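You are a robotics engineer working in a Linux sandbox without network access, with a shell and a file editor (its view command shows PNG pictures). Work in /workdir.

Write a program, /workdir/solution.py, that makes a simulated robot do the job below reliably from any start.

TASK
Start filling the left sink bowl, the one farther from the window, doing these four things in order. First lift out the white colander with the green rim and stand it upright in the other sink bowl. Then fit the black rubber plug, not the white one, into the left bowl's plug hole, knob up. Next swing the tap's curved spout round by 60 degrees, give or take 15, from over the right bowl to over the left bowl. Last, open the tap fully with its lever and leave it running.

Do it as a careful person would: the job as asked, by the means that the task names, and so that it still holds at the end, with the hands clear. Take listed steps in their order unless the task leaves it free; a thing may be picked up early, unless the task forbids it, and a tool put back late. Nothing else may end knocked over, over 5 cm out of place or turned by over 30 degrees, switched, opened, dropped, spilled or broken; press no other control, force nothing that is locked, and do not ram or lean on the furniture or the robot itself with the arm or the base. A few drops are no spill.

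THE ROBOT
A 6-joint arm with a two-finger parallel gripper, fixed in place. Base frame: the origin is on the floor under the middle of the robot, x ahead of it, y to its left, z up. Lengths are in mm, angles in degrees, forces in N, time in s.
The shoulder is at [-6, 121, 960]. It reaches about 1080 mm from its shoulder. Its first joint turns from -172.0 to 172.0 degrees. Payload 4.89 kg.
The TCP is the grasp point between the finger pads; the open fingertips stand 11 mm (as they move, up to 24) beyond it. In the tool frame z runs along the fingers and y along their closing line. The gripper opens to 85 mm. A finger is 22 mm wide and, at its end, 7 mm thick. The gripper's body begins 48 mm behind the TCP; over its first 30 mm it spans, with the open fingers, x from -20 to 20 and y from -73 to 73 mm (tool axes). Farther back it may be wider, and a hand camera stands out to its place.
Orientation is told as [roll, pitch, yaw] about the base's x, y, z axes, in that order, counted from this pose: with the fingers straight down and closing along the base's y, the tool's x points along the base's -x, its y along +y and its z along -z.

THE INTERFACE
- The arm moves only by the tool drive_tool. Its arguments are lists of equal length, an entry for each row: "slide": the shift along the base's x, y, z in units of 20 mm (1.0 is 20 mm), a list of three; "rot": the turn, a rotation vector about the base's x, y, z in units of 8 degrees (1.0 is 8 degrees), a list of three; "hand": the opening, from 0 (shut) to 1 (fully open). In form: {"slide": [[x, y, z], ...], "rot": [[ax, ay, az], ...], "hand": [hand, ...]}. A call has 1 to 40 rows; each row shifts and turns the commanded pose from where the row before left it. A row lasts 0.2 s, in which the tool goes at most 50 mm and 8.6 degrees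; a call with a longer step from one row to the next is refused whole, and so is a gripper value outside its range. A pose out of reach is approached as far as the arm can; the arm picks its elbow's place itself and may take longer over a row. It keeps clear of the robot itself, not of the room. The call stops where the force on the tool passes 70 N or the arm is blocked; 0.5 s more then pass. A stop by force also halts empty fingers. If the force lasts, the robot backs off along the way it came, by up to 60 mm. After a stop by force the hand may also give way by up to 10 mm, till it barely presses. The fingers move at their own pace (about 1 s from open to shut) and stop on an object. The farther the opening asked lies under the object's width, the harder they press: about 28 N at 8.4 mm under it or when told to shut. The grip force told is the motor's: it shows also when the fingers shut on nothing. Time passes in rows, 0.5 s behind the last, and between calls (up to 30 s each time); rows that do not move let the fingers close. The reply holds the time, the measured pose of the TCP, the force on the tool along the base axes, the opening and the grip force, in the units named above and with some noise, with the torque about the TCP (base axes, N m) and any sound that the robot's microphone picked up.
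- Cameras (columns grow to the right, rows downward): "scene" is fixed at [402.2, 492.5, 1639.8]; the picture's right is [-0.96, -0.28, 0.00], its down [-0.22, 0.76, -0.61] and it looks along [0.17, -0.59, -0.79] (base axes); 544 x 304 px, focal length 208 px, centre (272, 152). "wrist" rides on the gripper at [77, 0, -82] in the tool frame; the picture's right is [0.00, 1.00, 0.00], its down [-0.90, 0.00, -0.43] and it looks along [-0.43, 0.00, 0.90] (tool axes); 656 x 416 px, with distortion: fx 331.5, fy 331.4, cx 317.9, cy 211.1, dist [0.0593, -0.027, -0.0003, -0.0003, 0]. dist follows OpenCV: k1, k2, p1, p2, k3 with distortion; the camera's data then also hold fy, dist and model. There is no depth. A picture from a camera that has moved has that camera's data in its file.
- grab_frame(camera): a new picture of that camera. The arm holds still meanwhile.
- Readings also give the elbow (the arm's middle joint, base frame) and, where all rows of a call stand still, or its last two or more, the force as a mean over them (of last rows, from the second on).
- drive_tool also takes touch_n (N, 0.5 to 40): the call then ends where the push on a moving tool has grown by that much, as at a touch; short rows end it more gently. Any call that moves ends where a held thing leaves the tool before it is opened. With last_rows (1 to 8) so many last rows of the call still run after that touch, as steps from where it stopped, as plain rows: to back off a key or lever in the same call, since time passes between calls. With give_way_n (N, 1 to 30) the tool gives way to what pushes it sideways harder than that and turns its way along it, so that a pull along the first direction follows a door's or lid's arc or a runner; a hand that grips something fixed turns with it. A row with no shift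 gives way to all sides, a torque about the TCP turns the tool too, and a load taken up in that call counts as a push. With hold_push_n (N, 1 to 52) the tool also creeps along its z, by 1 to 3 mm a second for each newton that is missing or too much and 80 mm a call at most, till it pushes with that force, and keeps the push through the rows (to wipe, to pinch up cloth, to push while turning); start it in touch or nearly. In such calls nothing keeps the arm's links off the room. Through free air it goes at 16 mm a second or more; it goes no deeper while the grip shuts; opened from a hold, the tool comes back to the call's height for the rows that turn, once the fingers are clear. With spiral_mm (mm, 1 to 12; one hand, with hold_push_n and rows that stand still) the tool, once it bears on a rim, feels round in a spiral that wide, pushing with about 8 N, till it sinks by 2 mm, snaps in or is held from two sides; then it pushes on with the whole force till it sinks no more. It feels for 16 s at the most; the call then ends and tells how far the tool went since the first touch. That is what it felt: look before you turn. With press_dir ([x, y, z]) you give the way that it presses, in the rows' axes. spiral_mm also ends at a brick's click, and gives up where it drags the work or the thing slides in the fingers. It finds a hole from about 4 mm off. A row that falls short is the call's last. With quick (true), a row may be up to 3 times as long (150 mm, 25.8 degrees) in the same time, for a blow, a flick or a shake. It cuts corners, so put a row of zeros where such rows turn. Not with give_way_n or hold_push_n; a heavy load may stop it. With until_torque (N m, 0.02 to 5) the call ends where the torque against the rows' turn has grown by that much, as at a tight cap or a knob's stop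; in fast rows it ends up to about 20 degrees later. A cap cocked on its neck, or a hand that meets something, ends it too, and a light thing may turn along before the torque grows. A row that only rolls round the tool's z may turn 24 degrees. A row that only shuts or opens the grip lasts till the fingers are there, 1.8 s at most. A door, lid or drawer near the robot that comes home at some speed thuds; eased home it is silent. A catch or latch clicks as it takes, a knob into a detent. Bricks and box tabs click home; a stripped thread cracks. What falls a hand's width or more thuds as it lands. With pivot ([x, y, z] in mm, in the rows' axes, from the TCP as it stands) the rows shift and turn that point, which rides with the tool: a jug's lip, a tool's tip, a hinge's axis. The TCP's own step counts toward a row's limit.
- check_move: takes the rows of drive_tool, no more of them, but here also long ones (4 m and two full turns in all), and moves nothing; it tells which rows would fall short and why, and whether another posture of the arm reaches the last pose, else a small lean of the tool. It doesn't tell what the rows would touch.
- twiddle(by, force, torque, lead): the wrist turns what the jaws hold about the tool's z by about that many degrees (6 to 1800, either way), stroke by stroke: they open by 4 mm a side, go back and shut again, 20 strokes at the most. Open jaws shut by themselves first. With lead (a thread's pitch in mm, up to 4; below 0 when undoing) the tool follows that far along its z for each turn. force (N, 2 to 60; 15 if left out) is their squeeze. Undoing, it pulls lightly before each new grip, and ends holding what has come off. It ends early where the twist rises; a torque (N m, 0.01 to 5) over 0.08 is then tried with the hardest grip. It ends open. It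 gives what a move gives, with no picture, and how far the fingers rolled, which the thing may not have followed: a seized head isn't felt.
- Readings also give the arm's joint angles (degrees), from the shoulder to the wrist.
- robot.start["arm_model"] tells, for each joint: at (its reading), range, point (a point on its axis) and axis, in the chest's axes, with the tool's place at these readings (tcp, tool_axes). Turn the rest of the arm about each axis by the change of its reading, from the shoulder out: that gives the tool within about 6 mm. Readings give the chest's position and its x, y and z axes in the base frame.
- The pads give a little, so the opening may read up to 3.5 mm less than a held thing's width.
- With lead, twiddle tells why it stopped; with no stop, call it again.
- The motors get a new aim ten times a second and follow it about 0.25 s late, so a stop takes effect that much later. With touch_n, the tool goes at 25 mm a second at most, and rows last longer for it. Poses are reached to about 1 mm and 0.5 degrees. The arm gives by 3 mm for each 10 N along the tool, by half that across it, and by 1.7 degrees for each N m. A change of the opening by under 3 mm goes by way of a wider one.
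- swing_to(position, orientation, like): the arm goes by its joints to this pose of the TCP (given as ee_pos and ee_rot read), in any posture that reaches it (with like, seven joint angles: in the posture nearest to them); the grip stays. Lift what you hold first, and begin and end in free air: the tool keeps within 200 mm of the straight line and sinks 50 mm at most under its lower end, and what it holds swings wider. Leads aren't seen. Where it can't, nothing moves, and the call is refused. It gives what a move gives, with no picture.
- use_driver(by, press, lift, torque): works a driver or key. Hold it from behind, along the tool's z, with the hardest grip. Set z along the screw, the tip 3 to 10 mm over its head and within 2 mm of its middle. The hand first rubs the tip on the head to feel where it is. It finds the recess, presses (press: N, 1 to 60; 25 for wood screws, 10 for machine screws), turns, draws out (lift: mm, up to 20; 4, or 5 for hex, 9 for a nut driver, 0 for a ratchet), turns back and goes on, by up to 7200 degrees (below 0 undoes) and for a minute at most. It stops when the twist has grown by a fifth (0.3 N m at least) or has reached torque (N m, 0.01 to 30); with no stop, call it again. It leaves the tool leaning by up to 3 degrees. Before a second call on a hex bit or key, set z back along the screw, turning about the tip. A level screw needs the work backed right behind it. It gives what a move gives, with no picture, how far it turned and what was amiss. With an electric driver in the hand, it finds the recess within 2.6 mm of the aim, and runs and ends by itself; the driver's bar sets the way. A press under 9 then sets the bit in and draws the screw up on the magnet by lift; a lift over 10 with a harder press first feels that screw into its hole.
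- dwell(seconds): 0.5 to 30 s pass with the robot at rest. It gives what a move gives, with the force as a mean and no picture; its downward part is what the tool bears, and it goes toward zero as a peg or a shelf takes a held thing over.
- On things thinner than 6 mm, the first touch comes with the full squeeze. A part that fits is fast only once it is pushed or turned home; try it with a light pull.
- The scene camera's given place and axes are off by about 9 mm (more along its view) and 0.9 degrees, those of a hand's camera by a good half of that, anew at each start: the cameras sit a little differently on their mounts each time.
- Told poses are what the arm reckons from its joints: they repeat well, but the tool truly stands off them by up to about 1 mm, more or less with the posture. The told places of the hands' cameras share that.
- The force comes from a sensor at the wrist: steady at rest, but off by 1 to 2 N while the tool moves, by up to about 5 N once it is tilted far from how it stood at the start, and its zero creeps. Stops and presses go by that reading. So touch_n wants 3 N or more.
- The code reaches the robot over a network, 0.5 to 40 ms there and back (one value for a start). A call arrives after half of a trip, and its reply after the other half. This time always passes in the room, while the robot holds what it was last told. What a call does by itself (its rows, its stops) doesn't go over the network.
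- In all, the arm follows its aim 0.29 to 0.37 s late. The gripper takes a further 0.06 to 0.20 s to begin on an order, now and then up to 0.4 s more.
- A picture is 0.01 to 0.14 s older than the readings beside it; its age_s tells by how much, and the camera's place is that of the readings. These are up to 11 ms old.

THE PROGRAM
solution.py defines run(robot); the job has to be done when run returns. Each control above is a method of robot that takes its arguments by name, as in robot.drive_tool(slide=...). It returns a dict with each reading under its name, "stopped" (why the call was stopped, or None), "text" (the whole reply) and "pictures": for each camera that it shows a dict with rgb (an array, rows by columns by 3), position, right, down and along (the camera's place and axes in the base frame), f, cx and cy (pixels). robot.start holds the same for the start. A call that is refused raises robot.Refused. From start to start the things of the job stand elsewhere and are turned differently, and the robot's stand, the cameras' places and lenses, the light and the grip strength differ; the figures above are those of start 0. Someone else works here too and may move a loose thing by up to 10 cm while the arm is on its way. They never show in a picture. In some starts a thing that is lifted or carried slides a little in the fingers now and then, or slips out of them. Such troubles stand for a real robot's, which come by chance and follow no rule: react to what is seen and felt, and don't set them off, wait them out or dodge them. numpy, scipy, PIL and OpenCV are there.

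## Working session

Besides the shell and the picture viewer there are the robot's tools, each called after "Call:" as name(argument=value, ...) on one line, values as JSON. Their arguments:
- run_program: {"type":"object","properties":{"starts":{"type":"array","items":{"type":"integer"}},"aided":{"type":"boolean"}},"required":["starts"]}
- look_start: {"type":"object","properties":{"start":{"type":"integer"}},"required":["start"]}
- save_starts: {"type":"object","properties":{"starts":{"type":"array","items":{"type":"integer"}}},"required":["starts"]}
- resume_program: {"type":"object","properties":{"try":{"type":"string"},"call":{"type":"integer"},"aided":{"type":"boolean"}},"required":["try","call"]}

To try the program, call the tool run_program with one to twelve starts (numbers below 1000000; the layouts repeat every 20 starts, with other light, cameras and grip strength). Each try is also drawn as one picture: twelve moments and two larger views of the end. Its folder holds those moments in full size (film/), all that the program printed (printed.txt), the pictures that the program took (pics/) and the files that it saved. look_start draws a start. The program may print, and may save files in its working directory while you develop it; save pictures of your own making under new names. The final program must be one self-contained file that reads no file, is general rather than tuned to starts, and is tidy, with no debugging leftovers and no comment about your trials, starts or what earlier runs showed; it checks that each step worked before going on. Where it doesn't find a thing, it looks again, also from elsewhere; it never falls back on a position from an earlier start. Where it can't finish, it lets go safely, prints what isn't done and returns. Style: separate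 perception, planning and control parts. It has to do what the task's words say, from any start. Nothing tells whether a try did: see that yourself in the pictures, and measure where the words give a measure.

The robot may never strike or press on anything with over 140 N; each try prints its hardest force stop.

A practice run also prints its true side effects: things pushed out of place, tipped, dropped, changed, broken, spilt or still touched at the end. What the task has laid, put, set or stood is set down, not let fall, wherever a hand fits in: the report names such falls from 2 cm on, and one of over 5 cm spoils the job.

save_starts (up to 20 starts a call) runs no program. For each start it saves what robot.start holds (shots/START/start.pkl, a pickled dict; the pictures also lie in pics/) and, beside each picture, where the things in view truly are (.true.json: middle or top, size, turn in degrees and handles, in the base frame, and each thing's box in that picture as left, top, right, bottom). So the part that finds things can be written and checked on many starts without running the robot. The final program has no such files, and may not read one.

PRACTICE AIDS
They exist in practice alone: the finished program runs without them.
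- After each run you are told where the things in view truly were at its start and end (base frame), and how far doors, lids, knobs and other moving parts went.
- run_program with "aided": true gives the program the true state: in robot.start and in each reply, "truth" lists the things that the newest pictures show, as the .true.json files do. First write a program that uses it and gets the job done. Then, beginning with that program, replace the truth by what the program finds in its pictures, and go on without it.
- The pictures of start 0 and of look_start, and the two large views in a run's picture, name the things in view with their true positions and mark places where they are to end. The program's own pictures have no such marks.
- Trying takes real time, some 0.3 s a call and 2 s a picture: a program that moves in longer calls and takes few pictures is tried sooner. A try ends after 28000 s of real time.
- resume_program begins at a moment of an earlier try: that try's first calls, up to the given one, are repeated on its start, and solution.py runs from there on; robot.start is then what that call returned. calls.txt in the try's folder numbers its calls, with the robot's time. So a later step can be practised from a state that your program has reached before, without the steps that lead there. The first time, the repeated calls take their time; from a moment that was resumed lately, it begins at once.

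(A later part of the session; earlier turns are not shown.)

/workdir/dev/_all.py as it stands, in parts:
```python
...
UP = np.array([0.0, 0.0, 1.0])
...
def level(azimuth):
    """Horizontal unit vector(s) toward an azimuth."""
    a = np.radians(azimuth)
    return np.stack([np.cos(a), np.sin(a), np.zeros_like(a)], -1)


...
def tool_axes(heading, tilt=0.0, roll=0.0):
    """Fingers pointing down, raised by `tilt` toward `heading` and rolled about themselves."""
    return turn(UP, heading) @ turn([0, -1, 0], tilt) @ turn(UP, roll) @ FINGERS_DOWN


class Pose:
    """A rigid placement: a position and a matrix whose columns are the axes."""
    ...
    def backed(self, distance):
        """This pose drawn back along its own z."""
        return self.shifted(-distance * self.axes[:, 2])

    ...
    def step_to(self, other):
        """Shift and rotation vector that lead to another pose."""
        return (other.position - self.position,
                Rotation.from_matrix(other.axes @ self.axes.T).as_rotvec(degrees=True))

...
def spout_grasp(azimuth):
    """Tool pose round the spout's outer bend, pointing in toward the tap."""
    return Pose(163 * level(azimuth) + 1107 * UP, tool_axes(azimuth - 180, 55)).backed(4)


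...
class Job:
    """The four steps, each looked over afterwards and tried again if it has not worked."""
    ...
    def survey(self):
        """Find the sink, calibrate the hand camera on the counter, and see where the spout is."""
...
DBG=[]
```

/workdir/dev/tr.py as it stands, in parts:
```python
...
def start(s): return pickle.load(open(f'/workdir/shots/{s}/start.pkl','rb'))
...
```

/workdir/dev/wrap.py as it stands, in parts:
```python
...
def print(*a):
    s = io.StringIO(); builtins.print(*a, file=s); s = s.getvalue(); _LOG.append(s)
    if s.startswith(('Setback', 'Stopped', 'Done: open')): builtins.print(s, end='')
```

```bash
cd /workdir; cat src/4_control.py
```

```text
# ======================================================================================
# Control
# ======================================================================================

FULL_OPENING = 85.0


class Setback(Exception):
    """An attempt went wrong; the step may be tried again."""


class Unfinished(Exception):
    """A step cannot be done."""


class Arm:
    """Moves the tool and takes pictures, with poses in `frame`."""

    def __init__(self, robot):
        self.robot, self.reading = robot, robot.start
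        self.frame, self.mount = Pose(), Pose()
        self.opening = FULL_OPENING
        self.aim = self.measured()

    def measured(self):
        axes = Rotation.from_euler("xyz", self.reading["ee_rot"], degrees=True).as_matrix() @ FINGERS_DOWN
        return Pose(self.reading["ee_pos"], axes)

    @property
    def pose(self):
        return self.frame.inverse() @ self.measured()

    @property
    def width(self):
        return self.reading["grip_width"]

    def view(self, camera="wrist", reply=None):
        reply = reply or self.robot.grab_frame(camera=camera)
        if camera == "wrist":
            return View(reply["pictures"][camera], self.width, self.frame, self.mount)
        return View(reply["pictures"][camera], None, self.frame)

    def follow(self, poses, **options):
        """Run one row for each pose; tells whether the robot stopped on the way."""
        for first in range(0, len(poses), 40):
            aims = [self.aim] + [self.frame @ pose for pose in poses[first:first + 40]]
            steps = [a.step_to(b) for a, b in zip(aims, aims[1:])]
            self.reading = self.robot.drive_tool(slide=[(shift / 20).tolist() for shift, _ in steps],
                                                 rot=[(spin / 8).tolist() for _, spin in steps],
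                                                 hand=[self.opening / FULL_OPENING] * len(steps), **options)
            shift, spin = self.measured().step_to(aims[-1])
            if self.reading["stopped"] or np.linalg.norm(shift) > 8 or np.linalg.norm(spin) > 3:
                self.aim = self.measured()
                return True
            self.aim = aims[-1]
        return False

    def path(self, goals, stride, turn_stride=8.0):
        poses = [self.frame.inverse() @ self.aim]
        for goal in goals:
            poses += poses[-1].line_to(goal, stride, turn_stride)
        return poses[1:]

    def move(self, *goals, stride=40.0):
        """Go through free air by way of the goals, and come to rest at the last."""
        if self.follow(self.path(goals, stride) + [goals[-1]]):
            raise Setback("a move ended early: %s" % (self.reading["stopped"] or "out of reach"))

    def settle(self, goal):
        """Go to a pose nearby and take out what the arm is left off it."""
        self.move(goal, stride=15.0)
        self.aim = self.measured()
        self.move(goal)

    def feel(self, goal, force, stride=4.0):
        """Go slowly toward a pose; tells whether something was touched."""
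        return self.follow(self.path([goal], stride), touch_n=force)

    def grip(self, opening):
        """Bring the fingers to an opening, or shut them on what is between; gives the width reached."""
        self.opening = opening
        self.follow([self.frame.inverse() @ self.aim] * 3)
        return self.width


class Job:
    """The four steps, each looked over afterwards and tried again if it has not worked."""

    def __init__(self, robot):
        self.robot, self.arm = robot, Arm(robot)
        self.planner = None
        self.colander_hint = self.plug_hint = None
        self.drain = None

    def persist(self, attempt, tries):
        """Call `attempt` till it gets through without a setback."""
        for _ in range(tries):
            try:
                return attempt()
            except (Setback, self.robot.Refused) as setback:
                reason = str(setback)
                print("Setback:", reason)
                self.let_go()
        raise Unfinished(reason)

    def let_go(self):
        """Set down whatever is held, open the fingers and draw the hand back."""
        arm = self.arm
        if arm.opening == 0 and arm.width > 1.2:
            arm.feel(arm.pose.at_height(BOWL_FLOOR_Z + 20), 4.0, stride=5.0)
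        if arm.opening < RIM_OPENING and arm.width > 1.2:
            arm.grip(min(arm.width + 30, FULL_OPENING))
        arm.feel(arm.pose.backed(50), 20.0, stride=5.0)

    # ---- Getting its bearings ----

    def find_sink(self):
        """Rough pose of the sink, from the first pictures or else from a look round."""
        arm = self.arm
        views = [arm.view(camera, self.robot.start) for camera in ("scene", "wrist")]
        bearing = azimuth_of(arm.pose.position)
        for next_bearing in sorted(range(-120, 121, 40), key=lambda b: abs(b - bearing)) + [None]:
            colander = spot_colander(views)
            frame = None if colander is None else search_sink(views, colander)
            if frame is not None:
                frame = frame @ refine_sink([view.placed(frame, Pose()) for view in views], (8.0, 4.0))[0]
                self.colander_hint = frame.inverse().apply(colander)
                return frame
            if next_bearing is not None:
                arm.move(*(Pose(450 * level(b) + 1290 * UP, tool_axes(b, 15))
                           for b in np.linspace(bearing, next_bearing, 8)))
                bearing = next_bearing
                views = [arm.view("scene"), arm.view()]
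        raise Unfinished("no sink with a colander in it is to be seen")

    def views_from(self, poses):
        views = []
        for pose in poses:
            self.arm.move(pose)
            views.append(self.arm.view())
        return views

    def survey(self):
        """Find the sink, calibrate the hand camera on the counter, and see where the spout is."""
        arm = self.arm
        arm.frame = self.find_sink()
        arm.move(arm.pose.shifted(arm.pose.step_to(COUNTER_LOOKS[0])[0] * (0.6, 0.6, 0)))
        views = self.views_from(COUNTER_LOOKS)
        mount = calibrate_mount(views)
        if mount is None:
            views += self.views_from(SPARE_COUNTER_LOOKS)
            mount = calibrate_mount([view.placed(arm.frame, Pose()) for view in views])
        if mount is None:
            raise Unfinished("the hand camera's pictures of the counter do not agree")
        correction, fit = refine_sink([view.placed(arm.frame, mount) for view in views], (4.0, 2.0))
        print('sink fit', round(fit, 2), correction.position.round(1))  #DEV
        if fit < 0.2:
            raise Unfinished("the sink's edges are not where they first seemed")
        arm.frame, arm.mount = arm.frame @ correction, mount
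        print('FRAME', arm.frame.position.round(1), azimuth_of(arm.frame.axes[:, 0]).round(2))  #DEV
        self.planner = Planner(Kinematics(self.robot.start), arm.frame)
        self.find_spout()

    def find_spout(self):
        self.arm.opening = FULL_OPENING
        self.withdraw()
        for looks in (SPOUT_LOOKS, SPARE_SPOUT_LOOKS):
            nearest_first = sorted(looks, key=lambda look: np.linalg.norm(self.arm.pose.step_to(look)[0]))
            azimuth = spout_azimuth(self.views_from(nearest_first))
            if azimuth is not None:
                self.planner.spout = azimuth
                return azimuth
        raise Unfinished("the spout is not to be seen")

    def withdraw(self):
        """Bring the hand up and to the sink's front, well away from the tap."""
        pose = self.planner.over(self.arm.pose)
        self.arm.move(pose, pose.shifted((min(0, -310 - pose.position[0]), 0, 0)))

    def travel(self, goal):
        """Go to a pose by way of the free air over the sink."""
        self.arm.move(self.planner.over(self.arm.pose), self.planner.over(goal), goal)

    def look_at(self, point, height, roll=0.0):
        pose = self.planner.look_at(np.array(point, float), height, roll)
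        if pose is None:
            raise Setback("there is no room to look from")
        self.travel(pose)
        return self.arm.view()

    # ---- Step 1: the colander ----

    def find_colander(self):
        """Pose of the rim from two sides, looking first where it was last seen."""
        places = [self.colander_hint] + [(*bowl.centre, 840) for bowl in (LEFT_BOWL, RIGHT_BOWL)]
        for place in places + [(-450, 200, 950), (-450, -100, 950)]:
            first = self.look_at(place, 1060)
            rim = fit_rim([first])
            if rim is not None:
                rim = fit_rim([first, self.look_at(rim.position, max(1020, rim.position[2] + 150), -60)])
            if rim is not None:
                self.colander_hint = rim.position
                return rim
        raise Unfinished("the colander is not to be seen")

    def pick_colander(self, rim):
        """Take the colander by its wall; gives the rim's pose in the tool frame."""
        arm = self.arm
        grasp = self.planner.rim_grasp(rim, arm.pose)
        if grasp is None:
            raise Setback("the hand has no room at the colander's rim")
        arm.opening = RIM_OPENING
        self.travel(grasp.backed(55))
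        seen = fit_rim([arm.view()], rim, (30, 30, 3, 2, 2, 1))
        if seen is None or np.linalg.norm(seen.position - rim.position) > 7:
            raise Setback("the colander is no longer where it was")
        if arm.feel(grasp, 6.0, stride=5.0):
            raise Setback("the fingers met something on the way to the rim")
        if not 1.2 < arm.grip(0) < 12:
            raise Setback("the fingers did not close on the colander's wall")
        return arm.pose.inverse() @ rim

    def held_colander(self, held):
        """Look how the colander now hangs in the fingers."""
        arm = self.arm
        rim = fit_rim([arm.view()], arm.pose @ held, (3, 1.5, 6, 2, 12, 1), arm.pose) if arm.width > 1.2 else None
        if rim is None:
            raise Setback("the colander has left the fingers")
        self.colander_hint = rim.at_height(BOWL_FLOOR_Z + RIM_HEIGHT).position
        return arm.pose.inverse() @ rim

    def plan_stand(self, held):
        stand = self.planner.colander_stand(held, self.arm.pose)
        if stand is None:
            raise Setback("held like this, the colander does not go into the right bowl")
        return stand

    def try_colander(self):
        arm = self.arm
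        held = self.pick_colander(self.find_colander())
        arm.move(arm.pose.shifted(20 * UP), stride=8.0)
        held = self.held_colander(held)
        stand = self.plan_stand(held)
        height = COUNTER_Z + 35 + max(colander_hang(pose, held) for pose in (arm.pose, stand))
        arm.move(self.planner.over(arm.pose, height), stride=20.0)
        held = self.held_colander(held)
        stand = self.plan_stand(held)
        height = COUNTER_Z + 35 + max(colander_hang(pose, held) for pose in (arm.pose, stand))
        arm.move(arm.pose.at_height(height), self.planner.over(stand, height), stride=25.0)
        for above in (110, 25):
            held = self.held_colander(held)
            stand = self.plan_stand(held)
            arm.move(stand.shifted(above * UP), stride=15.0)
        held = self.held_colander(held)
        stand = self.plan_stand(held)
        arm.move(stand.shifted(14 * UP), stride=6.0)
        if not arm.feel(stand.shifted(-14 * UP), 3.5, stride=1.5):
            raise Setback("the colander did not meet the bowl's floor")
        print('stand at', (arm.pose.position - stand.position).round(1))  #DEV
        arm.grip(RIM_OPENING)
        arm.move(arm.pose.backed(55), stride=15.0)
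        self.check_colander()

    def check_colander(self):
        rim = self.find_colander()
        if not (rim.tilt < 8 and abs(rim.position[2] - BOWL_FLOOR_Z - RIM_HEIGHT) < 8
                and RIGHT_BOWL.inset(rim.position) > RIM_RADIUS):
            raise Setback("the colander does not stand upright in the right bowl")

    def move_colander(self):
        self.persist(self.try_colander, 8)

    # ---- Step 2: the plug ----

    def locate_drain(self):
        for height, roll in ((900, 0), (960, -30), (860, 25)):
            self.drain = find_drain(self.look_at(DRAIN, height, roll))
            if self.drain is not None:
                return
        raise Unfinished("the left plug hole is not to be seen")

    def plug_near(self, place):
        """Pose of the black plug from two sides if it lies round about a place, else None."""
        rough = spot_plug(self.look_at(place, place[2] + 170))
        if rough is None:
            return None
        views = [self.look_at(rough.position, rough.position[2] + 110, roll) for roll in (-45, 25)]
        return locate_plug(views, spot_plug(views[0]) or rough, (10, 10, 6, 4, 4, 1))

    def find_plug(self):
        """Pose of the black plug: where it was last seen, or else on the counter or in a bowl."""
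        plug = None if self.plug_hint is None else self.plug_near(self.plug_hint)
        for look in PLUG_LOOKS:
            if plug is None and self.planner.clearance(look) > 0:
                self.travel(look)
                rough = spot_plug(self.arm.view())
                plug = rough and self.plug_near(rough.position)
        if plug is None:
            raise Unfinished("the black plug is not to be seen")
        self.plug_hint = plug.position
        return at_rest(plug)

    def pick_plug(self, plug):
        """Take the plug by its knob; gives its pose in the tool frame."""
        arm = self.arm
        arm.opening = KNOB_OPENING
        for go, above, moved in ((self.travel, 70, 8.0), (arm.settle, 25, 3.0)):
            grasp = self.planner.knob_grasp(plug, self.drain)
            if grasp is None:
                raise Setback("the hand has no room at the plug's knob")
            go(grasp.shifted(above * UP))
            seen = locate_plug([arm.view()], plug, (10, 10, 0.5, 0.3, 0.3, 1))
            if seen is None or np.linalg.norm(seen.position - plug.position) > moved:
                raise Setback("the plug is no longer where it was")
            grasp, plug = grasp.shifted((seen.position - plug.position) * (1, 1, 0)), Pose([*seen.position[:2], plug.position[2]], plug.axes)
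        if arm.feel(grasp, 6.0, stride=3.0) and np.linalg.norm(arm.pose.position - grasp.position) > 4:
            raise Setback("the fingers met something on the way to the knob")
        if abs(arm.grip(0) - KNOB_WIDTH) > 4:
            raise Setback("the fingers did not close on the knob")
        held = arm.pose.inverse() @ plug
        return Pose(held.position * (1, 0, 1), turn([0, 1, 0], azimuth_of(held.axes[[2, 0], 2])))

    def held_plug(self, held):
        """Look how the plug now sits in the fingers."""
        arm = self.arm
        if arm.width < 8:
            raise Setback("the plug has left the fingers")
        seen = fit_plug([arm.view()], arm.pose @ held, (2, 0.3, 2, 0.5, 2, 0.1), arm.pose @ Pose(held.apply(KNOB_GLINT)), 9.0)
        if seen: print('  held', (arm.pose.inverse() @ seen).position.round(1), 'change', [v.round(1) for v in held.step_to(arm.pose.inverse() @ seen)])  #DEV
        return held if seen is None else arm.pose.inverse() @ seen

    def plan_seat(self, held):
        seat = self.planner.plug_seat(held, self.arm.pose, self.drain)
        if seat is None:
            raise Setback("held like this, the plug does not reach its hole")
        return seat

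    def try_plug(self):
        arm = self.arm
        held = self.pick_plug(self.find_plug())
        arm.move(arm.pose.shifted(42 * UP), stride=10.0)
        self.held_plug(held)
        seat = self.plan_seat(held)
        arm.move(self.planner.over(seat, arm.pose.position[2]), stride=25.0)
        self.held_plug(held)
        arm.move(seat.shifted(25 * UP), stride=20.0)
        self.held_plug(held)
        arm.settle(seat.shifted(14 * UP))
        arm.feel(seat.shifted(-10 * UP), 10.0, stride=1.5)
        print('seat at', (arm.pose.position - seat.position).round(1))  #DEV
        if arm.pose.position[2] > seat.position[2] + 1.8:
            arm.follow([arm.pose] * 5, hold_push_n=15.0, spiral_mm=7.0, press_dir=[0, 0, -1])
            print('seat at', (arm.pose.position - seat.position).round(1))  #DEV
        arm.grip(KNOB_OPENING)
        arm.move(arm.pose.shifted(45 * UP), stride=15.0)
        self.check_plug()

    def check_plug(self):
        home = self.drain + (KNOB_HEIGHT + 2) * UP
        knob = find_knob([self.arm.view(), self.look_at(home, 850, -50)], home)
        if knob is not None: print('knob off', (knob - home).round(1))  #DEV
        if knob is None or np.linalg.norm(knob - home) > 5:
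            self.plug_hint = self.drain
            raise Setback("the plug does not sit in its hole")

    def insert_plug(self):
        self.locate_drain()
        self.persist(self.try_plug, 8)

    # ---- Step 3: the spout ----

    def try_spout(self, goal):
        arm = self.arm
        start = self.find_spout() - 1
        if abs(start - goal) > 6:
            arm.opening = SPOUT_OPENING
            arm.move(spout_grasp(start).backed(110), spout_grasp(start).backed(50), stride=25.0)
            if arm.feel(spout_grasp(start), 8.0, stride=5.0):
                raise Setback("the fingers met something on the way to the spout")
            if abs(arm.grip(2 * SPOUT_RADIUS - 7) - 2 * SPOUT_RADIUS) > 4:
                raise Setback("the fingers did not close on the spout")
            arm.follow([spout_grasp(a) for a in np.linspace(start, goal, 39)], touch_n=25.0)
            arm.grip(SPOUT_OPENING)
            arm.move(arm.pose.backed(90), stride=20.0)
            self.find_spout()
        if abs(self.planner.spout - goal) > 6 or LEFT_BOWL.inset(spout_line(self.planner.spout)[-1]) < 20:
            raise Setback("the spout has not come round over the left bowl")

    def swing_spout(self):
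        goal = self.planner.spout - SPOUT_SWING
        self.persist(lambda: self.try_spout(goal), 3)

    # ---- Step 4: the lever ----

    def try_lever(self, force):
        arm = self.arm
        start = under_lever(0, gap=9)
        self.withdraw()
        arm.opening = 0
        arm.move(Pose((-300, -120, 1120), start.axes), start.backed(150), start.backed(45), stride=30.0)
        if arm.feel(start, 8.0, stride=5.0):
            raise Setback("the fingers met something on the way under the lever")
        angles = np.append(np.arange(-4, 18, 1.5), np.arange(18, LEVER_TRAVEL + 14, 1.0))
        at_stop = arm.follow([under_lever(a) for a in angles], touch_n=force)
        felt = min(angles, key=lambda a: np.linalg.norm(under_lever(a).position - arm.pose.position))
        print('lever felt', felt, at_stop)  #DEV
        below = arm.pose @ Pose((12, 0, 0))
        arm.move(below, below.backed(70), stride=10.0)
        arm.opening = FULL_OPENING
        seen = lever_angle(self.views_from(LEVER_LOOKS))
        if not at_stop or felt < LEVER_TRAVEL - 8 or (seen is not None and seen < LEVER_TRAVEL - 3):
            raise Setback("the lever is not up at its stop")

    def open_tap(self):
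        forces = iter((14.0, 20.0, 28.0))
        self.persist(lambda: self.try_lever(next(forces)), 3)
        self.withdraw()
        if not any(water_runs(self.views_from([look])[0], self.planner.spout) for look in WATER_LOOKS):
            raise Unfinished("the lever is up, but no water is to be seen")


def run(robot):
    job = Job(robot)
    DBG.append(job)  #DEV
    steps = [("find the sink", job.survey),
             ("stand the colander in the right bowl", job.move_colander),
             ("fit the black plug", job.insert_plug),
             ("swing the spout over the left bowl", job.swing_spout),
             ("open the tap", job.open_tap)]
    for index, (name, step) in enumerate(steps):
        try:
            step()
        except (Unfinished, Setback, robot.Refused) as reason:
            print("Stopped: %s. Not done: %s." % (reason, "; ".join(left for left, _ in steps[index:])))
            job.let_go()
            return
        print("Done:", name)
```

```bash
cd /workdir; cat src/2c_things.py
```

```text
# ---- Round things: their pose has the circle's middle as origin and z toward the upper side ----

SPOKES = level(np.arange(0, 360, 3.0))


def circle_misses(pose, radius, eye, rays):
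    """Angles (in radians) by which rays from a point pass a circle, with a sign for the side."""
    sights = unit(pose.apply(radius * SPOKES) - eye)
    nearest = np.argmax(rays @ sights.T, axis=1)
    tangents = np.cross(UP, SPOKES[nearest]) @ pose.axes.T
    across = np.sum(sights[nearest] * unit(np.cross(rays, tangents)), axis=1)
    direct = np.linalg.norm(rays - sights[nearest], axis=1)
    spacing = np.linalg.norm(sights[nearest] - sights[nearest - 1], axis=1)
    return np.sign(across) * np.maximum(np.abs(across), direct - 0.6 * spacing)


def fit_circle(sightings, radius, width, guess, leeway, pivot=None):
    """Fit a circle to (view, pixels) pairs; gives its pose and the share of pixels within `width` of it.

    `leeway` is how far it may be expected off the guess, along and about the axes of `pivot`
    (its own, if none is given).
    """
    pivot, leeway = pivot or guess, np.array(leeway, float)
    bundles = [(view.pose.position, view.rays(pixels)) for view, pixels in sightings]

    def pose_of(x):
        return pivot @ Pose(x[:3], turn(x[3:], np.linalg.norm(x[3:]))) @ pivot.inverse() @ guess

    def misses(x):
        pose = pose_of(x)
        return np.concatenate([circle_misses(pose, radius, eye, rays) * np.linalg.norm(guess.position - eye)
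                               for eye, rays in bundles]) / width

    def residuals(x):
        miss = misses(x)
        return np.append(np.sign(miss) * np.sqrt(np.log1p(miss * miss)), x / leeway)

    x = least_squares(residuals, np.zeros(6), x_scale=leeway, max_nfev=40).x
    return pose_of(x), np.mean(np.abs(misses(x)) < 1)


def ring_kernel(grid, radius, width):
    """Weights that average over a ring, and the ring's outward directions."""
    half = int((radius + 3 * width) / grid.pitch)
    offsets = np.moveaxis(np.mgrid[-half:half + 1, -half:half + 1], 0, -1) * grid.pitch
    weights = np.exp(-0.5 * ((np.linalg.norm(offsets, axis=-1) - radius) / width) ** 2)
    return weights / weights.sum(), unit(offsets)


def ring_mean(image, grid, radius, width):
    return cv2.filter2D(image.astype(np.float32), -1, ring_kernel(grid, radius, width)[0])


# ---- The colander ----

def greenness(view):
    """How strongly each pixel has the rim's blue-green, with the colour cast taken out."""
    red, green, blue = np.moveaxis(np.log(blur(view.rgb, 0.6) + 15), -1, 0)
    green, blue = (c - red - np.clip(np.median(c - red), -0.1, 0.3) for c in (green, blue))
    return np.minimum(np.minimum(green, 2 * blue), 4 * green - 3 * blue).astype(np.float32)


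def spot_colander(views):
    """Rough middle of a green ring that stands level at a bowl's depth, or None."""
    grid = Grid((-1300, -1300), (1300, 1300), BOWL_FLOOR_Z + RIM_HEIGHT, 4.0)
    best, best_score = None, 0.2
    for view in views:
        green, seen = view.top_down(grid, greenness(view))
        green = np.clip(green / 0.2, 0, 1) * seen
        beside = ring_mean(green, grid, RIM_RADIUS - 28, 6) + ring_mean(green, grid, RIM_RADIUS + 28, 6)
        cell, score = peak(ring_mean(green, grid, RIM_RADIUS, 3) - beside)
        DBG.append(('col', score))  #DEV
        if score > best_score:
            best, best_score = grid.point(cell), score
    return best


def rim_pixels(view, shortest):
    """Pixels along the middle of green bands, at least `shortest` times as long as the longest, or None."""
    green = greenness(view)
    mask = (green > max(0.16, 0.4 * np.percentile(green, 99.9))).astype(np.uint8)
    mask = cv2.morphologyEx(mask, cv2.MORPH_CLOSE, np.ones((3, 3), np.uint8))
    _, labels, stats, _ = cv2.connectedComponentsWithStats(cv2.dilate(mask, np.ones((5, 5), np.uint8)))
    spans = np.append(0, np.hypot(stats[1:, 2], stats[1:, 3]))
    depth = cv2.distanceTransform(mask & (spans > max(50, shortest * spans.max()))[labels], cv2.DIST_L2, 5)
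    cells = np.argwhere((depth > 0) & (depth > cv2.dilate(depth, np.ones((7, 7), np.uint8)) - 0.8))
    cells = cells[np.minimum(cells, depth.shape - cells).min(1) > depth[tuple(cells.T)] + 2]
    return cells[np.linspace(0, len(cells) - 1, 250).astype(int), ::-1] if len(cells) > 80 else None


def rim_guesses(view, pixels):
    """Poses, tipped every way, at about the distance that the rim's size in the picture tells."""
    rays = view.rays(pixels)
    a, b = np.unravel_index(np.argmin(rays @ rays.T), (len(rays),) * 2)
    centre = view.pose.position + unit(rays[a] + rays[b]) * 2 * RIM_RADIUS / np.linalg.norm(rays[a] - rays[b])
    return [Pose(centre)] + [Pose(centre, turn(level(float(way)), 60)) for way in range(0, 360, 60)]


def fit_rim(views, guess=None, leeway=(40, 40, 40, 30, 30, 1), pivot=None):
    """Pose of the colander's rim in these views, or None."""
    sightings = [(view, rim_pixels(view, 0.2 if guess else 0.7)) for view in views]
    if any(pixels is None for _, pixels in sightings):
        return None
    best, best_share = None, 0.7
    for start in [guess] if guess else rim_guesses(*sightings[-1]):
        pose, share = fit_circle(sightings, RIM_RADIUS, 3.0, start, leeway, pivot)
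        print('  rim', pose.position.round(1), round(pose.tilt, 1), round(share, 2))  #DEV
        if share > best_share:
            best, best_share = pose, share + 0.03
        if best_share > 1:
            break
    return best


# ---- The plug and its hole ----

def dark_discs(view, grid, darker):
    """How well a disc of the plug's size, `darker` in log brightness than its ground, fits at each cell."""
    image, _ = view.top_down(grid)
    edges = edge_maps(view, grid)
    weights, outward = ring_kernel(grid, PLUG_RADIUS + 0.5, 1.5)
    roundness = sum(cv2.filter2D(edges[..., k], -1, weights * outward[..., k]) for k in (0, 1))
    contrast = ring_mean(image, grid, PLUG_RADIUS + 9, 2) - ring_mean(image, grid, PLUG_RADIUS - 8, 2)
    return roundness * (contrast > darker)


def spot_plug(view):
    """Rough pose of the black plug, lying on the counter or in a bowl, or None."""
    best, best_score = None, 0.5
    for z, darker in ((COUNTER_Z, 0.5), (BOWL_FLOOR_Z, 0.2)):
        grid = Grid((COUNTER_FRONT - 40, -600), (60, 750), z + PLUG_EDGE_HEIGHT, 2.0)
        cell, score = peak(dark_discs(view, grid, darker) * (ground_height(grid.points) == z))
        print('  spot plug', grid.point(cell).round(1), round(score, 2))  #DEV
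        if score > best_score:
            best, best_score = Pose(grid.point(cell)), score
    return best


def at_rest(plug):
    """A measured pose of the plug, laid flat on its ground if it is nearly so."""
    flat = Pose(plug.position).at_height(ground_height(plug.position) + PLUG_EDGE_HEIGHT)
    return flat if plug.tilt < 8 and abs(plug.position[2] - flat.position[2]) < 4 else plug


def plug_edge_pixels(view, pose, reach):
    """Pixels near a supposed edge of the plug at which its black gives way to the ground."""
    radii = PLUG_RADIUS + np.arange(-reach - 2, reach + 2, 0.25)
    pixels = view.project(pose.apply(SPOKES[:, None] * radii[:, None]))
    profiles = sample(blur(view.shade, 1.0), pixels[..., ::-1])
    slopes = gaussian_filter1d(profiles, 2, axis=1, order=1)
    rubber = np.median(profiles[:, :8])
    from_black = np.exp(-np.maximum(profiles[:, :-16] - rubber - 0.15, 0) / 0.2)
    strength = slopes[:, 8:-8] * from_black
    found = [peak(row) for row in strength]
    edge = view.project(pose.apply(SPOKES * np.array([radii[8] + 0.25 * place for place, _ in found])))
    return edge[view.shows(edge) & (strength.max(1) > 0.008)]


def fit_plug(views, guess, leeway, pivot=None, reach=6.0):
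    """Pose of the plug's edge in these views, or None."""
    pose, share = guess, 0
    for window in (reach, 4.0, 2.5):
        sightings = [(view, plug_edge_pixels(view, pose, window)) for view in views]
        if min(len(pixels) for _, pixels in sightings) < 30:
            return None
        pose, share = fit_circle(sightings, PLUG_RADIUS, 0.4 * window, guess, leeway, pivot)
    print('  plug', pose.position.round(1), round(pose.tilt, 1), round(share, 2), [len(p) for _, p in sightings])  #DEV
    return pose if share > 0.8 else None


def knob_ray(view, near):
    """Direction in which the camera sees the shiny knob against the black rubber, or None."""
    grid = Grid(near - 25, near + 25, near[2], 0.5)
    image, _ = view.top_down(grid)
    shiny = np.clip((blur(image, 1) - np.percentile(image, 20)) / 0.5, 0, 1)
    fits = ring_mean(shiny, grid, KNOB_WIDTH / 2 - 2, 1.2) - ring_mean(shiny, grid, KNOB_WIDTH / 2 + 3, 1.2)
    cell, score = peak(fits[20:-20, 20:-20])
    print('  knob', grid.point(cell + 20).round(1), round(score, 2))  #DEV
    return unit(grid.point(cell + 20) - view.pose.position) if score > 0.35 else None


def find_knob(views, near):
    """Middle of the plug's knob close to a point, or None; its height is told only by several views."""
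    rays = [knob_ray(view, near) for view in views]
    if any(ray is None for ray in rays):
        return None
    weights = [np.eye(3) - np.outer(ray, ray) for ray in rays] + [1e-3 * np.outer(UP, UP)]
    points = [view.pose.position for view in views] + [near]
    return np.linalg.solve(sum(weights), sum(weight @ point for weight, point in zip(weights, points)))


def locate_plug(views, guess, leeway):
    """Pose of a plug that lies near a guess, by its edge where that shows and else by its knob, or None."""
    plug = fit_plug(views, guess, leeway)
    if plug is None:
        knob = find_knob(views, guess.apply(KNOB_GLINT))
        plug = None if knob is None else guess.shifted(knob - guess.apply(KNOB_GLINT))
    return plug


def find_drain(view):
    """Middle of the left plug hole, known by its strainer's nine holes, or None."""
    grid, half = Grid(DRAIN - 50, DRAIN + 50, DRAIN[2], 0.5), 54
    template = np.ones((2 * half + 1,) * 2, np.float32)
    for hole in np.vstack([20 * level(np.arange(0, 360, 45.0)), np.zeros(3)]):
        cv2.circle(template, np.rint(half + hole[:2] / grid.pitch).astype(int).tolist(), 8, 0, -1)
    image, _ = view.top_down(grid)
    cell, score = peak(cv2.matchTemplate(image - blur(image, 14), blur(template, 1.5), cv2.TM_CCOEFF_NORMED))
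    print('  drain', grid.point(cell + half).round(1), round(score, 2))  #DEV
    return grid.point(cell + half) if score > 0.45 else None


# ---- The tap ----

def resampled(line, count):
    along = np.append(0, np.cumsum(np.linalg.norm(np.diff(line, axis=0), axis=1)))
    return np.column_stack([np.interp(np.linspace(0, along[-1], count), along, c) for c in line.T])


def tube_sides(view, line):
    """Points along a tube's middle line, and the directions across it as the camera sees it."""
    points = resampled(line, 60)
    return points, unit(np.cross(np.gradient(points, axis=0), points - view.pose.position))


def tube_contrast(view, image, line, radius):
    """By how much an image stands out on a tube against what is just beside it, from -1 to 1."""
    points, across = tube_sides(view, line)
    offsets = np.array([-radius - 3.5, -0.65 * radius, 0, 0.65 * radius, radius + 3.5])
    pixels = view.project(points[:, None] + across[:, None] * offsets[:, None])
    values = sample(image, pixels[..., ::-1])
    steps = np.minimum(values[:, [1, 3]], values[:, [2]]) - values[:, [0, 4]]
    return np.mean(np.tanh(steps) * view.shows(pixels).all(1, keepdims=True))


def best_angle(angles, score_at, least):
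    """The angle with the highest score, or None if that is under `least`."""
    scores = np.array([score_at(angle) for angle in angles])
    place, score = peak(scores)
    angle = np.interp(place[0], np.arange(len(angles)), angles)
    print('  angle', round(angle, 1), round(score, 2), 'next', scores[np.abs(angles - angle) > 8].max().round(2))  #DEV
    return angle if score > least else None


def spout_azimuth(views):
    """Which way the spout points, known by its grey against the red tiles, or None."""
    greys = [blur(np.log((view.rgb[..., 1] + 15) / (view.rgb[..., 0] + 15)), 0.8) / 0.3 for view in views]
    return best_angle(np.arange(110, 250, 0.5), lambda angle: np.mean(
        [tube_contrast(view, grey, spout_line(angle)[3:], SPOUT_RADIUS) for view, grey in zip(views, greys)]), 0.2)


def lever_angle(views):
    """How far the lever is lifted, known by its two bright wires, or None."""
    lights = [np.log(view.rgb[..., 1] + 15) / 0.5 for view in views]
    return best_angle(np.arange(-6, 36, 0.5), lambda angle: np.mean(
        [tube_contrast(view, light, wire, 1.0) for view, light in zip(views, lights)
         for wire in on_lever(LEVER_WIRES, angle)]), 0.12)


def water_runs(view, azimuth):
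    """Whether a bright streak falls from the nozzle."""
    nozzle = spout_line(azimuth)[-1]
    points, across = tube_sides(view, np.array([nozzle - 25 * UP, nozzle - 190 * UP]))
    pixels = view.project(points[:, None] + across[:, None] * np.arange(-24.0, 25)[:, None])
    rows = sample(view.shade, pixels[..., ::-1])[view.shows(pixels).all(1)]
    ridge = rows[:, 12:-12] - np.maximum(rows[:, :-24], rows[:, 24:])
    if len(rows): print('  water', len(rows), np.median(ridge, axis=0).max().round(2))  #DEV
    return len(rows) > 10 and np.median(ridge, axis=0).max() > 0.15
```

```bash
cd /workdir; cat src/2b_sink.py; cat dev/wrap.py dev/build.py dev/ed.py dev/P.py dev/log.sh
```

```text
# ---- The sink ----

def edge_maps(view, grid):
    """Top-down edges: the direction of rising brightness, and that direction with its angle doubled."""
    image, seen = view.top_down(grid)
    gx, gy = np.gradient(blur(image, 1.2))
    size = np.sqrt(gx * gx + gy * gy + 0.03 ** 2)
    gx, gy = gx / size, gy / size
    seen = cv2.erode(seen.astype(np.uint8), np.ones((5, 5), np.uint8))
    return (np.dstack([gx, gy, gx * gx - gy * gy, 2 * gx * gy]) * seen[..., None]).astype(np.float32)


def sink_outline():
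    """Points on the edges of sink and counter, their normals, and whether that side is the brighter."""
    parts = [(*bowl.outline(), False) for bowl in (LEFT_BOWL, RIGHT_BOWL)]
    for start, end, bright in (((SINK_FRONT, -350), (SINK_FRONT, SINK_LEFT), 180.0),
                               ((SINK_FRONT, SINK_LEFT), (SINK_FRONT + 85, SINK_LEFT), 90.0),
                               ((COUNTER_FRONT, -350), (COUNTER_FRONT, SINK_LEFT), 0.0)):
        count = int(np.linalg.norm(np.subtract(end, start)) / 10)
        parts.append((np.linspace([*start, COUNTER_Z], [*end, COUNTER_Z], count),
                      np.tile(level(bright), (count, 1)), True))
    return (np.vstack([p[0] for p in parts]), np.vstack([p[1] for p in parts]),
            np.concatenate([np.full(len(p[0]), p[2]) for p in parts]))


SINK_OUTLINE = sink_outline()


def expected_edges(pose):
    """The sink's edge points at a pose, with the weights that match them against edge maps."""
    points, normals, signed = SINK_OUTLINE
    nx, ny, _ = (normals @ pose.axes.T).T
    weights = np.column_stack([nx * signed, ny * signed, (nx * nx - ny * ny) * ~signed, 2 * nx * ny * ~signed])
    return pose.apply(points), weights / len(points)


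def search_sink(views, colander):
    """Rough pose of the sink that faces the robot and has the colander in its left bowl, or None."""
    half = 95
    grid = Grid(colander - 1200, colander + 1200, COUNTER_Z, 8.0)
    origins = grid.points[half:-half, half:-half]
    maps = sum(edge_maps(view, grid) for view in views)
    maps /= np.maximum(np.linalg.norm(maps[..., :2], axis=-1, keepdims=True), 1)
    best, best_score = None, 0.4
    for yaw in np.arange(0, 360, 2.0):
        axes = turn(UP, yaw)
        possible = (origins @ axes[:, 0] > -COUNTER_FRONT) & (LEFT_BOWL.inset((colander - origins) @ axes) > 40)
        if not possible.any():
            continue
        points, weights = expected_edges(Pose(axes=axes))
        template = np.zeros((2 * half + 1, 2 * half + 1, 4), np.float32)
        np.add.at(template, tuple(np.rint(points[:, :2] / grid.pitch + half).astype(int).T), weights)
        cell, score = peak(cv2.matchTemplate(maps, template, cv2.TM_CCORR) * possible)
        DBG.append((yaw, score))  #DEV
        if score > best_score:
            best, best_score = Pose(grid.point(cell + half), axes).at_height(0), score
    return best


def refine_sink(views, pitches):
    """Correction to the frame that the views are given in, and how well the sink's edges then fit."""
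    middle = Pose(SINK_OUTLINE[0].mean(0))

    def pose_of(x):
        return middle @ Pose([x[0], x[1], 0], turn(UP, x[2] / 6)) @ middle.inverse()

    def misfit(x, grid, maps):
        points, weights = expected_edges(pose_of(x))
        return -sum(sample(maps[..., k], grid.cells(points)) @ weights[:, k] for k in range(4))

    starts, fit = np.mgrid[-42:43:6, -42:43:6, -24:25:6].reshape(3, -1).T, None
    for pitch in pitches:
        grid = Grid((-700, -450), (100, 450), COUNTER_Z, pitch)
        maps = sum(edge_maps(view, grid) for view in views)
        maps /= np.maximum(sum(view.shows(view.project(grid.points)) for view in views), 1)[..., None]
        x = starts[np.argmin([misfit(start, grid, maps) for start in starts])]
        simplex = x + pitch * np.vstack([np.zeros(3), np.eye(3)])
        fit = minimize(misfit, x, (grid, maps), "Nelder-Mead", options={"initial_simplex": simplex, "xatol": 0.05})
        starts = [fit.x]
    return pose_of(fit.x), -fit.fun


# ---- The hand camera's mounting ----

def counter_texture(view, grid):
    """The counter's fine speckle seen from above, and where there is any."""
    image, seen = view.top_down(grid)
    if seen.any():
        seen &= blur(image, 2) > np.median(image[seen]) - 0.7
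    return blur(image, 1) - blur(image, 5), seen


def match_texture(first, second, grid, reach, half=15):
    """Pairs of points at which two top-down textures show the same patch."""
    usable = cv2.erode((first[1] & second[1]).astype(np.uint8), np.ones((2 * half + 7,) * 2, np.uint8))
    wide = half + reach
    pairs = []
    for row in range(wide, usable.shape[0] - wide, 14):
        for col in range(wide, usable.shape[1] - wide, 18):
            if not usable[row, col]:
                continue
            patch = first[0][row - half:row + half + 1, col - half:col + half + 1]
            window = second[0][row - wide:row + wide + 1, col - wide:col + wide + 1]
            cell, score = peak(cv2.matchTemplate(window, patch, cv2.TM_CCOEFF_NORMED))
            if score > 0.6 and np.abs(cell - reach).max() < reach - 1:
                pairs.append([grid.point((row, col)), grid.point(cell - reach + (row, col))])
    return np.reshape(pairs, (-1, 2, 3))


def calibrate_mount(views):
    """The hand camera's offset from its told place that makes all views of the counter agree, or None."""
    def mount_of(x):
        return Pose(x[:3], turn(x[3:], np.linalg.norm(x[3:])))

    def gaps(x, matches):
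        for view in views:
            view.pose = view.told @ mount_of(x)
        return np.vstack([a.on_plane(at_a, COUNTER_Z * UP) - b.on_plane(at_b, COUNTER_Z * UP)
                          for a, at_a, b, at_b in matches])[:, :2]

    def residuals(x, matches):
        return np.append(gaps(x, matches), 0.5 * x / (6, 6, 6, 0.6, 0.6, 0.6))

    x, agreeing = np.zeros(6), 0
    for reach in (36, 6):
        grid = Grid((COUNTER_FRONT + 8 - reach, -150), (SINK_FRONT - 8 + reach, 500), COUNTER_Z, 1.0)
        textures = [counter_texture(view, grid) for view in views]
        matches = []
        for i, j in zip(*np.triu_indices(len(views), 1)):
            pairs = match_texture(textures[i], textures[j], grid, reach)
            if len(pairs) >= 5:
                matches.append((views[i], views[i].project(pairs[:, 0]), views[j], views[j].project(pairs[:, 1])))
        if len(matches) < 4:
            return None
        for loss, scale in (("soft_l1", 0.5), ("cauchy", 0.4)):
            x = least_squares(residuals, x, loss=loss, f_scale=scale, args=(matches,)).x
        agreeing = np.sum(np.linalg.norm(gaps(x, matches), axis=1) < 0.8)
        print('mount', x.round(2), agreeing, [len(m[1]) for m in matches], np.median(np.abs(gaps(x, matches))).round(2))  #DEV
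    return mount_of(x) if agreeing >= 60 else None




import pickle, traceback, time
_run = run
class _Spy:
    def __init__(s, r):
        s.r = r; s.start = r.start; s.Refused = r.Refused; s.pics = []; s.last = r.start; s.n = 0
    def job(s): return [d for d in DBG if isinstance(d, Job)][-1]
    def tr(s, r):
        f = s.job().arm.frame.inverse(); out = []
        for t in r.get('truth') or []:
            if t['name'] in ('colander', 'sink plug'):
                out.append('%s %s t%s' % (t['name'][-4:], f.apply(t['centre']).round().astype(int).tolist(), t.get('tilt')))
                if len(out) < 3 and 'ee_pos' in r and s.job().arm.opening == 0 and np.linalg.norm(np.subtract(t['centre'], r['ee_pos'])) < 130:
                    T = Pose(r['ee_pos'], Rotation.from_euler('xyz', r['ee_rot'], degrees=True).as_matrix() @ FINGERS_DOWN)
                    out[-1] += ' HELD%s' % T.inverse().apply(t['centre']).round().astype(int).tolist()
        return ' '.join(out[:2])
    def drive_tool(s, **k):
        r = s.last = s.r.drive_tool(**k); a = s.job().arm
        p = a.frame.inverse().apply(r['ee_pos'])
        extra = [l for l in r['text'].split('\n') if not l.startswith(('t:', 'ee_', 'contact', 'ft_', 'grip', 'finger', 'joint', 'elbow', 'chest', 'mean'))]
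        print('    > t%.0f n%d' % (r['t'], len(k['hand'])), {a: b for a, b in k.items() if a not in ('slide', 'rot', 'hand')} or '', p.round(1).tolist(), 'F', r['contact_force'], 'w', r['grip_width'], 'el', r['joint angles'][3], s.tr(r), ' | '.join(extra).split('; the commanded')[0][:250])
        return r
    def grab_frame(s, camera):
        r = s.r.grab_frame(camera=camera); a = s.job().arm
        p = dict(r['pictures'][camera]); p['png'] = cv2.imencode('.png', p.pop('rgb'))[1]
        p.update(cam=camera, width=a.width, frame=(a.frame.position, a.frame.axes), mount=(a.mount.position, a.mount.axes), tool=(a.pose.position, a.pose.axes), truth=r.get('truth'), by=[f.name for f in traceback.extract_stack()][-6:-2])
        print('    # pic', len(s.pics), p['by'][-2:], s.tr(r)); s.pics.append(p)
        return r
    def __getattr__(s, n): return getattr(s.r, n)
def run(robot):
    np.set_printoptions(suppress=True)
    spy = _Spy(robot); t = time.process_time()
    try: _run(spy)
    finally:
        pickle.dump(spy.pics, open('pics.pkl', 'wb')); print('cpu', round(time.process_time() - t))
        open('log.txt', 'w').write(''.join(_LOG))
import builtins, io
_LOG = []
def print(*a):
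    s = io.StringIO(); builtins.print(*a, file=s); s = s.getvalue(); _LOG.append(s)
    if s.startswith(('Setback', 'Stopped', 'Done: open')): builtins.print(s, end='')

import glob,sys
def source(dev=True):
    t=''.join(open(f).read() for f in sorted(glob.glob('/workdir/src/*.py')))
    if not dev: t=''.join(l for l in t.splitlines(True) if '#DEV' not in l)
    return t
if __name__=='__main__':
    if sys.argv[1:]==['final']: open('/workdir/solution.py','w').write(source(False))
    else: open('/workdir/solution.py','w').write(source()+'\nDBG=[]\n'+''.join(open(f).read() for f in sys.argv[1:]))
def sub(p,*pairs):
    t=open(p).read()
    for a,b in pairs:
        assert a in t,a
        t=t.replace(a,b)
    open(p,'w').write(t)
def between(p,a,b,new):
    t=open(p).read();i=t.index(a);j=t.index(b,i);open(p,'w').write(t[:i]+new+t[j:])
M,CAM,SINK,TH,PL,CO=['/workdir/src/'+n for n in ('1_model.py','2a_camera.py','2b_sink.py','2c_things.py','3_planning.py','4_control.py')]
from S import *
import pickle
def load(run):
    P=pickle.load(open(f'/workdir/runs/{run}/pics.pkl','rb'));V=[]
    for p in P:
        p['rgb']=cv2.imdecode(p['png'],1)
        V.append(View(p,p['width'] if p['cam']=='wrist' else None,Pose(*p['frame']),Pose(*p['mount']) if p['cam']=='wrist' else Pose()))
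    return P,V
def sheet(ims,cols=3,scale=1,name='a',labels=None):
    ims=[cv2.resize(np.ascontiguousarray(np.clip(i,0,255).astype(np.uint8)),None,fx=scale,fy=scale,interpolation=cv2.INTER_AREA if scale<1 else cv2.INTER_CUBIC) for i in ims]
    h=max(i.shape[0] for i in ims);w=max(i.shape[1] for i in ims)
    S=np.zeros((h*-(-len(ims)//cols),w*cols,3),np.uint8)
    for k,i in enumerate(ims):
        if i.ndim==2:i=np.dstack([i]*3)
        if labels is not None: cv2.putText(i,str(labels[k]),(3,14),0,.5,(255,0,0),1)
        S[k//cols*h:k//cols*h+i.shape[0],k%cols*w:k%cols*w+i.shape[1]]=i
    cv2.imwrite(f'/workdir/dev/{name}.png',S[...,::-1])
def dots(im,px,c=(255,0,0)):
    for u,v in px:
        if 0<=u<im.shape[1]-1 and 0<=v<im.shape[0]-1: im[int(v+.5),int(u+.5)]=c
    return im
if __name__=='__main__':
    import sys
    P,V=load(sys.argv[1]);ids=[int(a) for a in sys.argv[4:]] or range(len(P))
    sheet([P[i]['rgb'] for i in ids],int(sys.argv[2]),float(sys.argv[3]),labels=list(ids))
import _all
def quiet(): _all.print=lambda *a:None
def true(p,name):
    for t in p['truth'] or []:
        if t['name']==name: return Pose(*p['frame']).inverse().apply(t['centre']),t['tilt']
    return None,None
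#!/bin/bash
# log.sh run from to [drop-pattern]
sed -n "/$2/,/$3/p" /workdir/runs/$1/log.txt | sed -E "s/${4:-XXX} \[[^]]*\] t[0-9]* ?//; s/(# pic [0-9]+) \[[^]]*\]/\1/; s/the force on the tool changed by as much as was asked/TOUCH/; s/'//g; s/, /,/g; s/^ +//" | grep -v '^chosen [0-4]\.' | cut -c1-260
```

```bash
cd /workdir; ls runs | tail -20; cat > dev/x_check.py <<'EOF'

def run(robot):
    job = Job(robot); DBG.append(job)
    job.survey()
    arm = job.arm
    print('spout', job.planner.spout, 'base', job.planner.base)
    def check(goals):
        aims = [arm.aim] + [arm.frame @ p for p in goals]
        steps = [a.step_to(b) for a, b in zip(aims, aims[1:])]
        r = robot.check_move(slide=[(s / 20).tolist() for s, _ in steps], rot=[(s / 8).tolist() for _, s in steps], hand=[1] * len(steps))
        return r
    s = job.planner.spout
    r = check([spout_grasp(s).backed(110), spout_grasp(s).backed(50), spout_grasp(s)])
    print({k: v for k, v in r.items() if k != 'pictures'})
    r = check([spout_grasp(s).backed(30), spout_grasp(s)])
    print({k: v for k, v in r.items() if k != 'pictures'})
    for tilt in (55, 45, 35, 25, 15, 0):
        for back in (110, 80, 50, 0):
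            g = Pose(163 * level(s) + 1107 * UP, tool_axes(s - 180, tilt)).backed(4)
            r = check([g.backed(back), g])
            print(tilt, back, r['text'][:200].replace('\n', ' | '))
    print(robot.start['arm_model'])
EOF
python3 dev/build.py dev/x_check.py
```

```text
010_start13
010_start14
010_start15
010_start16
010_start17
010_start18
010_start19
010_start3
011_start1
011_start3
012_start10
012_start11
012_start12
012_start13
012_start14
012_start15
012_start16
012_start17
012_start18
012_start19
```

Call:
run_program(starts=[15], aided=true)

```text
start 15: the program ran to its end; ended at 23 s after 42 calls; force stops 0; side effects: none; picture: runs/013_start15/film.png
truly, at the start (base frame, mm): colander middle [385.0, -731.0, 797.0], turned 39.0 degrees; right sink bowl top [54.0, -737.0, 755.0], turned 180.0 degrees; sink plug middle [344.0, -383.0, 913.0], turned -116.0 degrees; left plug hole top [363.0, -767.0, 749.0], turned 180.0 degrees; tap spout middle [158.0, -859.0, 1091.0], turned to 62.0 degrees (shut 0.0, open 62.0); tap lever middle [184.0, -898.0, 994.0], turned to -0.0 degrees (shut 0.0, open 28.0)
truly, at the end (base frame, mm): colander middle [385.0, -731.0, 797.0], turned 39.0 degrees; right sink bowl top [54.0, -737.0, 755.0], turned 180.0 degrees; sink plug middle [344.0, -383.0, 913.0], turned -116.0 degrees; left plug hole top [363.0, -767.0, 749.0], turned 180.0 degrees; tap spout middle [158.0, -859.0, 1091.0], turned to 62.0 degrees (shut 0.0, open 62.0); tap lever middle [184.0, -898.0, 994.0], turned to -0.0 degrees (shut 0.0, open 28.0); sink plug middle [-70.0, -410.0, 913.0], turned 180.0 degrees; white plate middle [-138.0, -838.0, 999.0], turned -173.0 degrees
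truly, parts that move: tap spout turns from 0 (shut) to 62 (open) degrees: 62 at the start, 62 to 62 on the way, 62 at the end; tap lever turns from 0 (shut) to 28 (open) degrees: -0 at the start, -0 to -0 on the way, -0 at the end
he arm would meet the robot's body; short by 25.0 mm and 4.0 degrees; another posture of the arm reaches the last pose)
55 50 would fall short: row 1, 2 (row 1: the arm would meet the robot's body; short by 37.0 mm and 6.0 degrees; another posture of the arm reaches the last pose)
55 0 would fall short: row 1, 2 (row 1: the arm would meet the robot's body; short by 53.0 mm and 7.0 degrees; another posture of the arm reaches the last pose)
45 110 would fall short: row 1, 2 (row 1: the arm would meet the robot's body; short by 10.0 mm and 2.0 degrees; another posture of the arm reaches the last pose)
45 80 would fall short: row 1, 2 (row 1: the arm would meet the robot's body; short by 18.0 mm and 4.0 degrees; another posture of the arm reaches the last pose)
45 50 would fall short: row 1, 2 (row 1: the arm would meet the robot's body; short by 26.0 mm and 5.0 degrees; another posture of the arm reaches the last pose)
45 0 every row is in reach
35 110 would fall short: row 1, 2 (row 1: the arm would meet the robot's body; short by 10.0 mm and 2.0 degrees; another posture of the arm reaches the last pose)
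35 80 every row is in reach
35 50 every row is in reach
35 0 every row is in reach
25 110 every row is in reach
25 80 every row is in reach
25 50 every row is in reach
25 0 every row is in reach
15 110 every row is in reach
15 80 every row is in reach
15 50 every row is in reach
15 0 every row is in reach
0 110 would fall short: row 1, 2 (row 1: joint 3 at its end (1 is at the shoulder); short by 13.0 mm and 4.0 degrees; another posture of the arm reaches the last pose)
0 80 would fall short: row 1 (row 1: joint 3 at its end (1 is at the shoulder); short by 5.0 mm and 2.0 degrees; another posture of the arm reaches the last pose)
0 50 every row is in reach
0 0 every row is in reach
{'at': [-69.38, -17.19, 0.0, 78.09, 60.92, 90.02, -69.4], 'range': [[-170.0, 170.0], [-95.0, 112.0], [0.0, 0.0], [2.0, 164.0], [-66.0, 273.0], [-170.0, 170.0], [-175.0, 175.0]], 'point': [[60.0, 0.0, 0.0], [189.2, 48.6, 0.0], [189.2, 48.6, 0.0], [22.3, 120.0, 406.0], [142.9, -200.6, 596.6], [261.8, -155.9, 596.6], [297.0, -249.5, 496.7]], 'axis': [[0.0, 0.0, 1.0], [0.936, 0.3521, 0.0], [0.0, 0.0, 0.0], [0.936, 0.3521, 0.0], [-0.936, -0.3521, 0.0], [-0.3521, 0.936, -0.0003], [-0.0002, -0.0004, -1.0]], 'slides': [False, False, False, False, False, False, False], 'tcp': [297.0, -249.6, 354.6], 'tool_axes': [[-1.0, -0.0003, 0.0002], [-0.0003, 1.0, -0.0004], [-0.0002, -0.0004, -1.0]]}
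```

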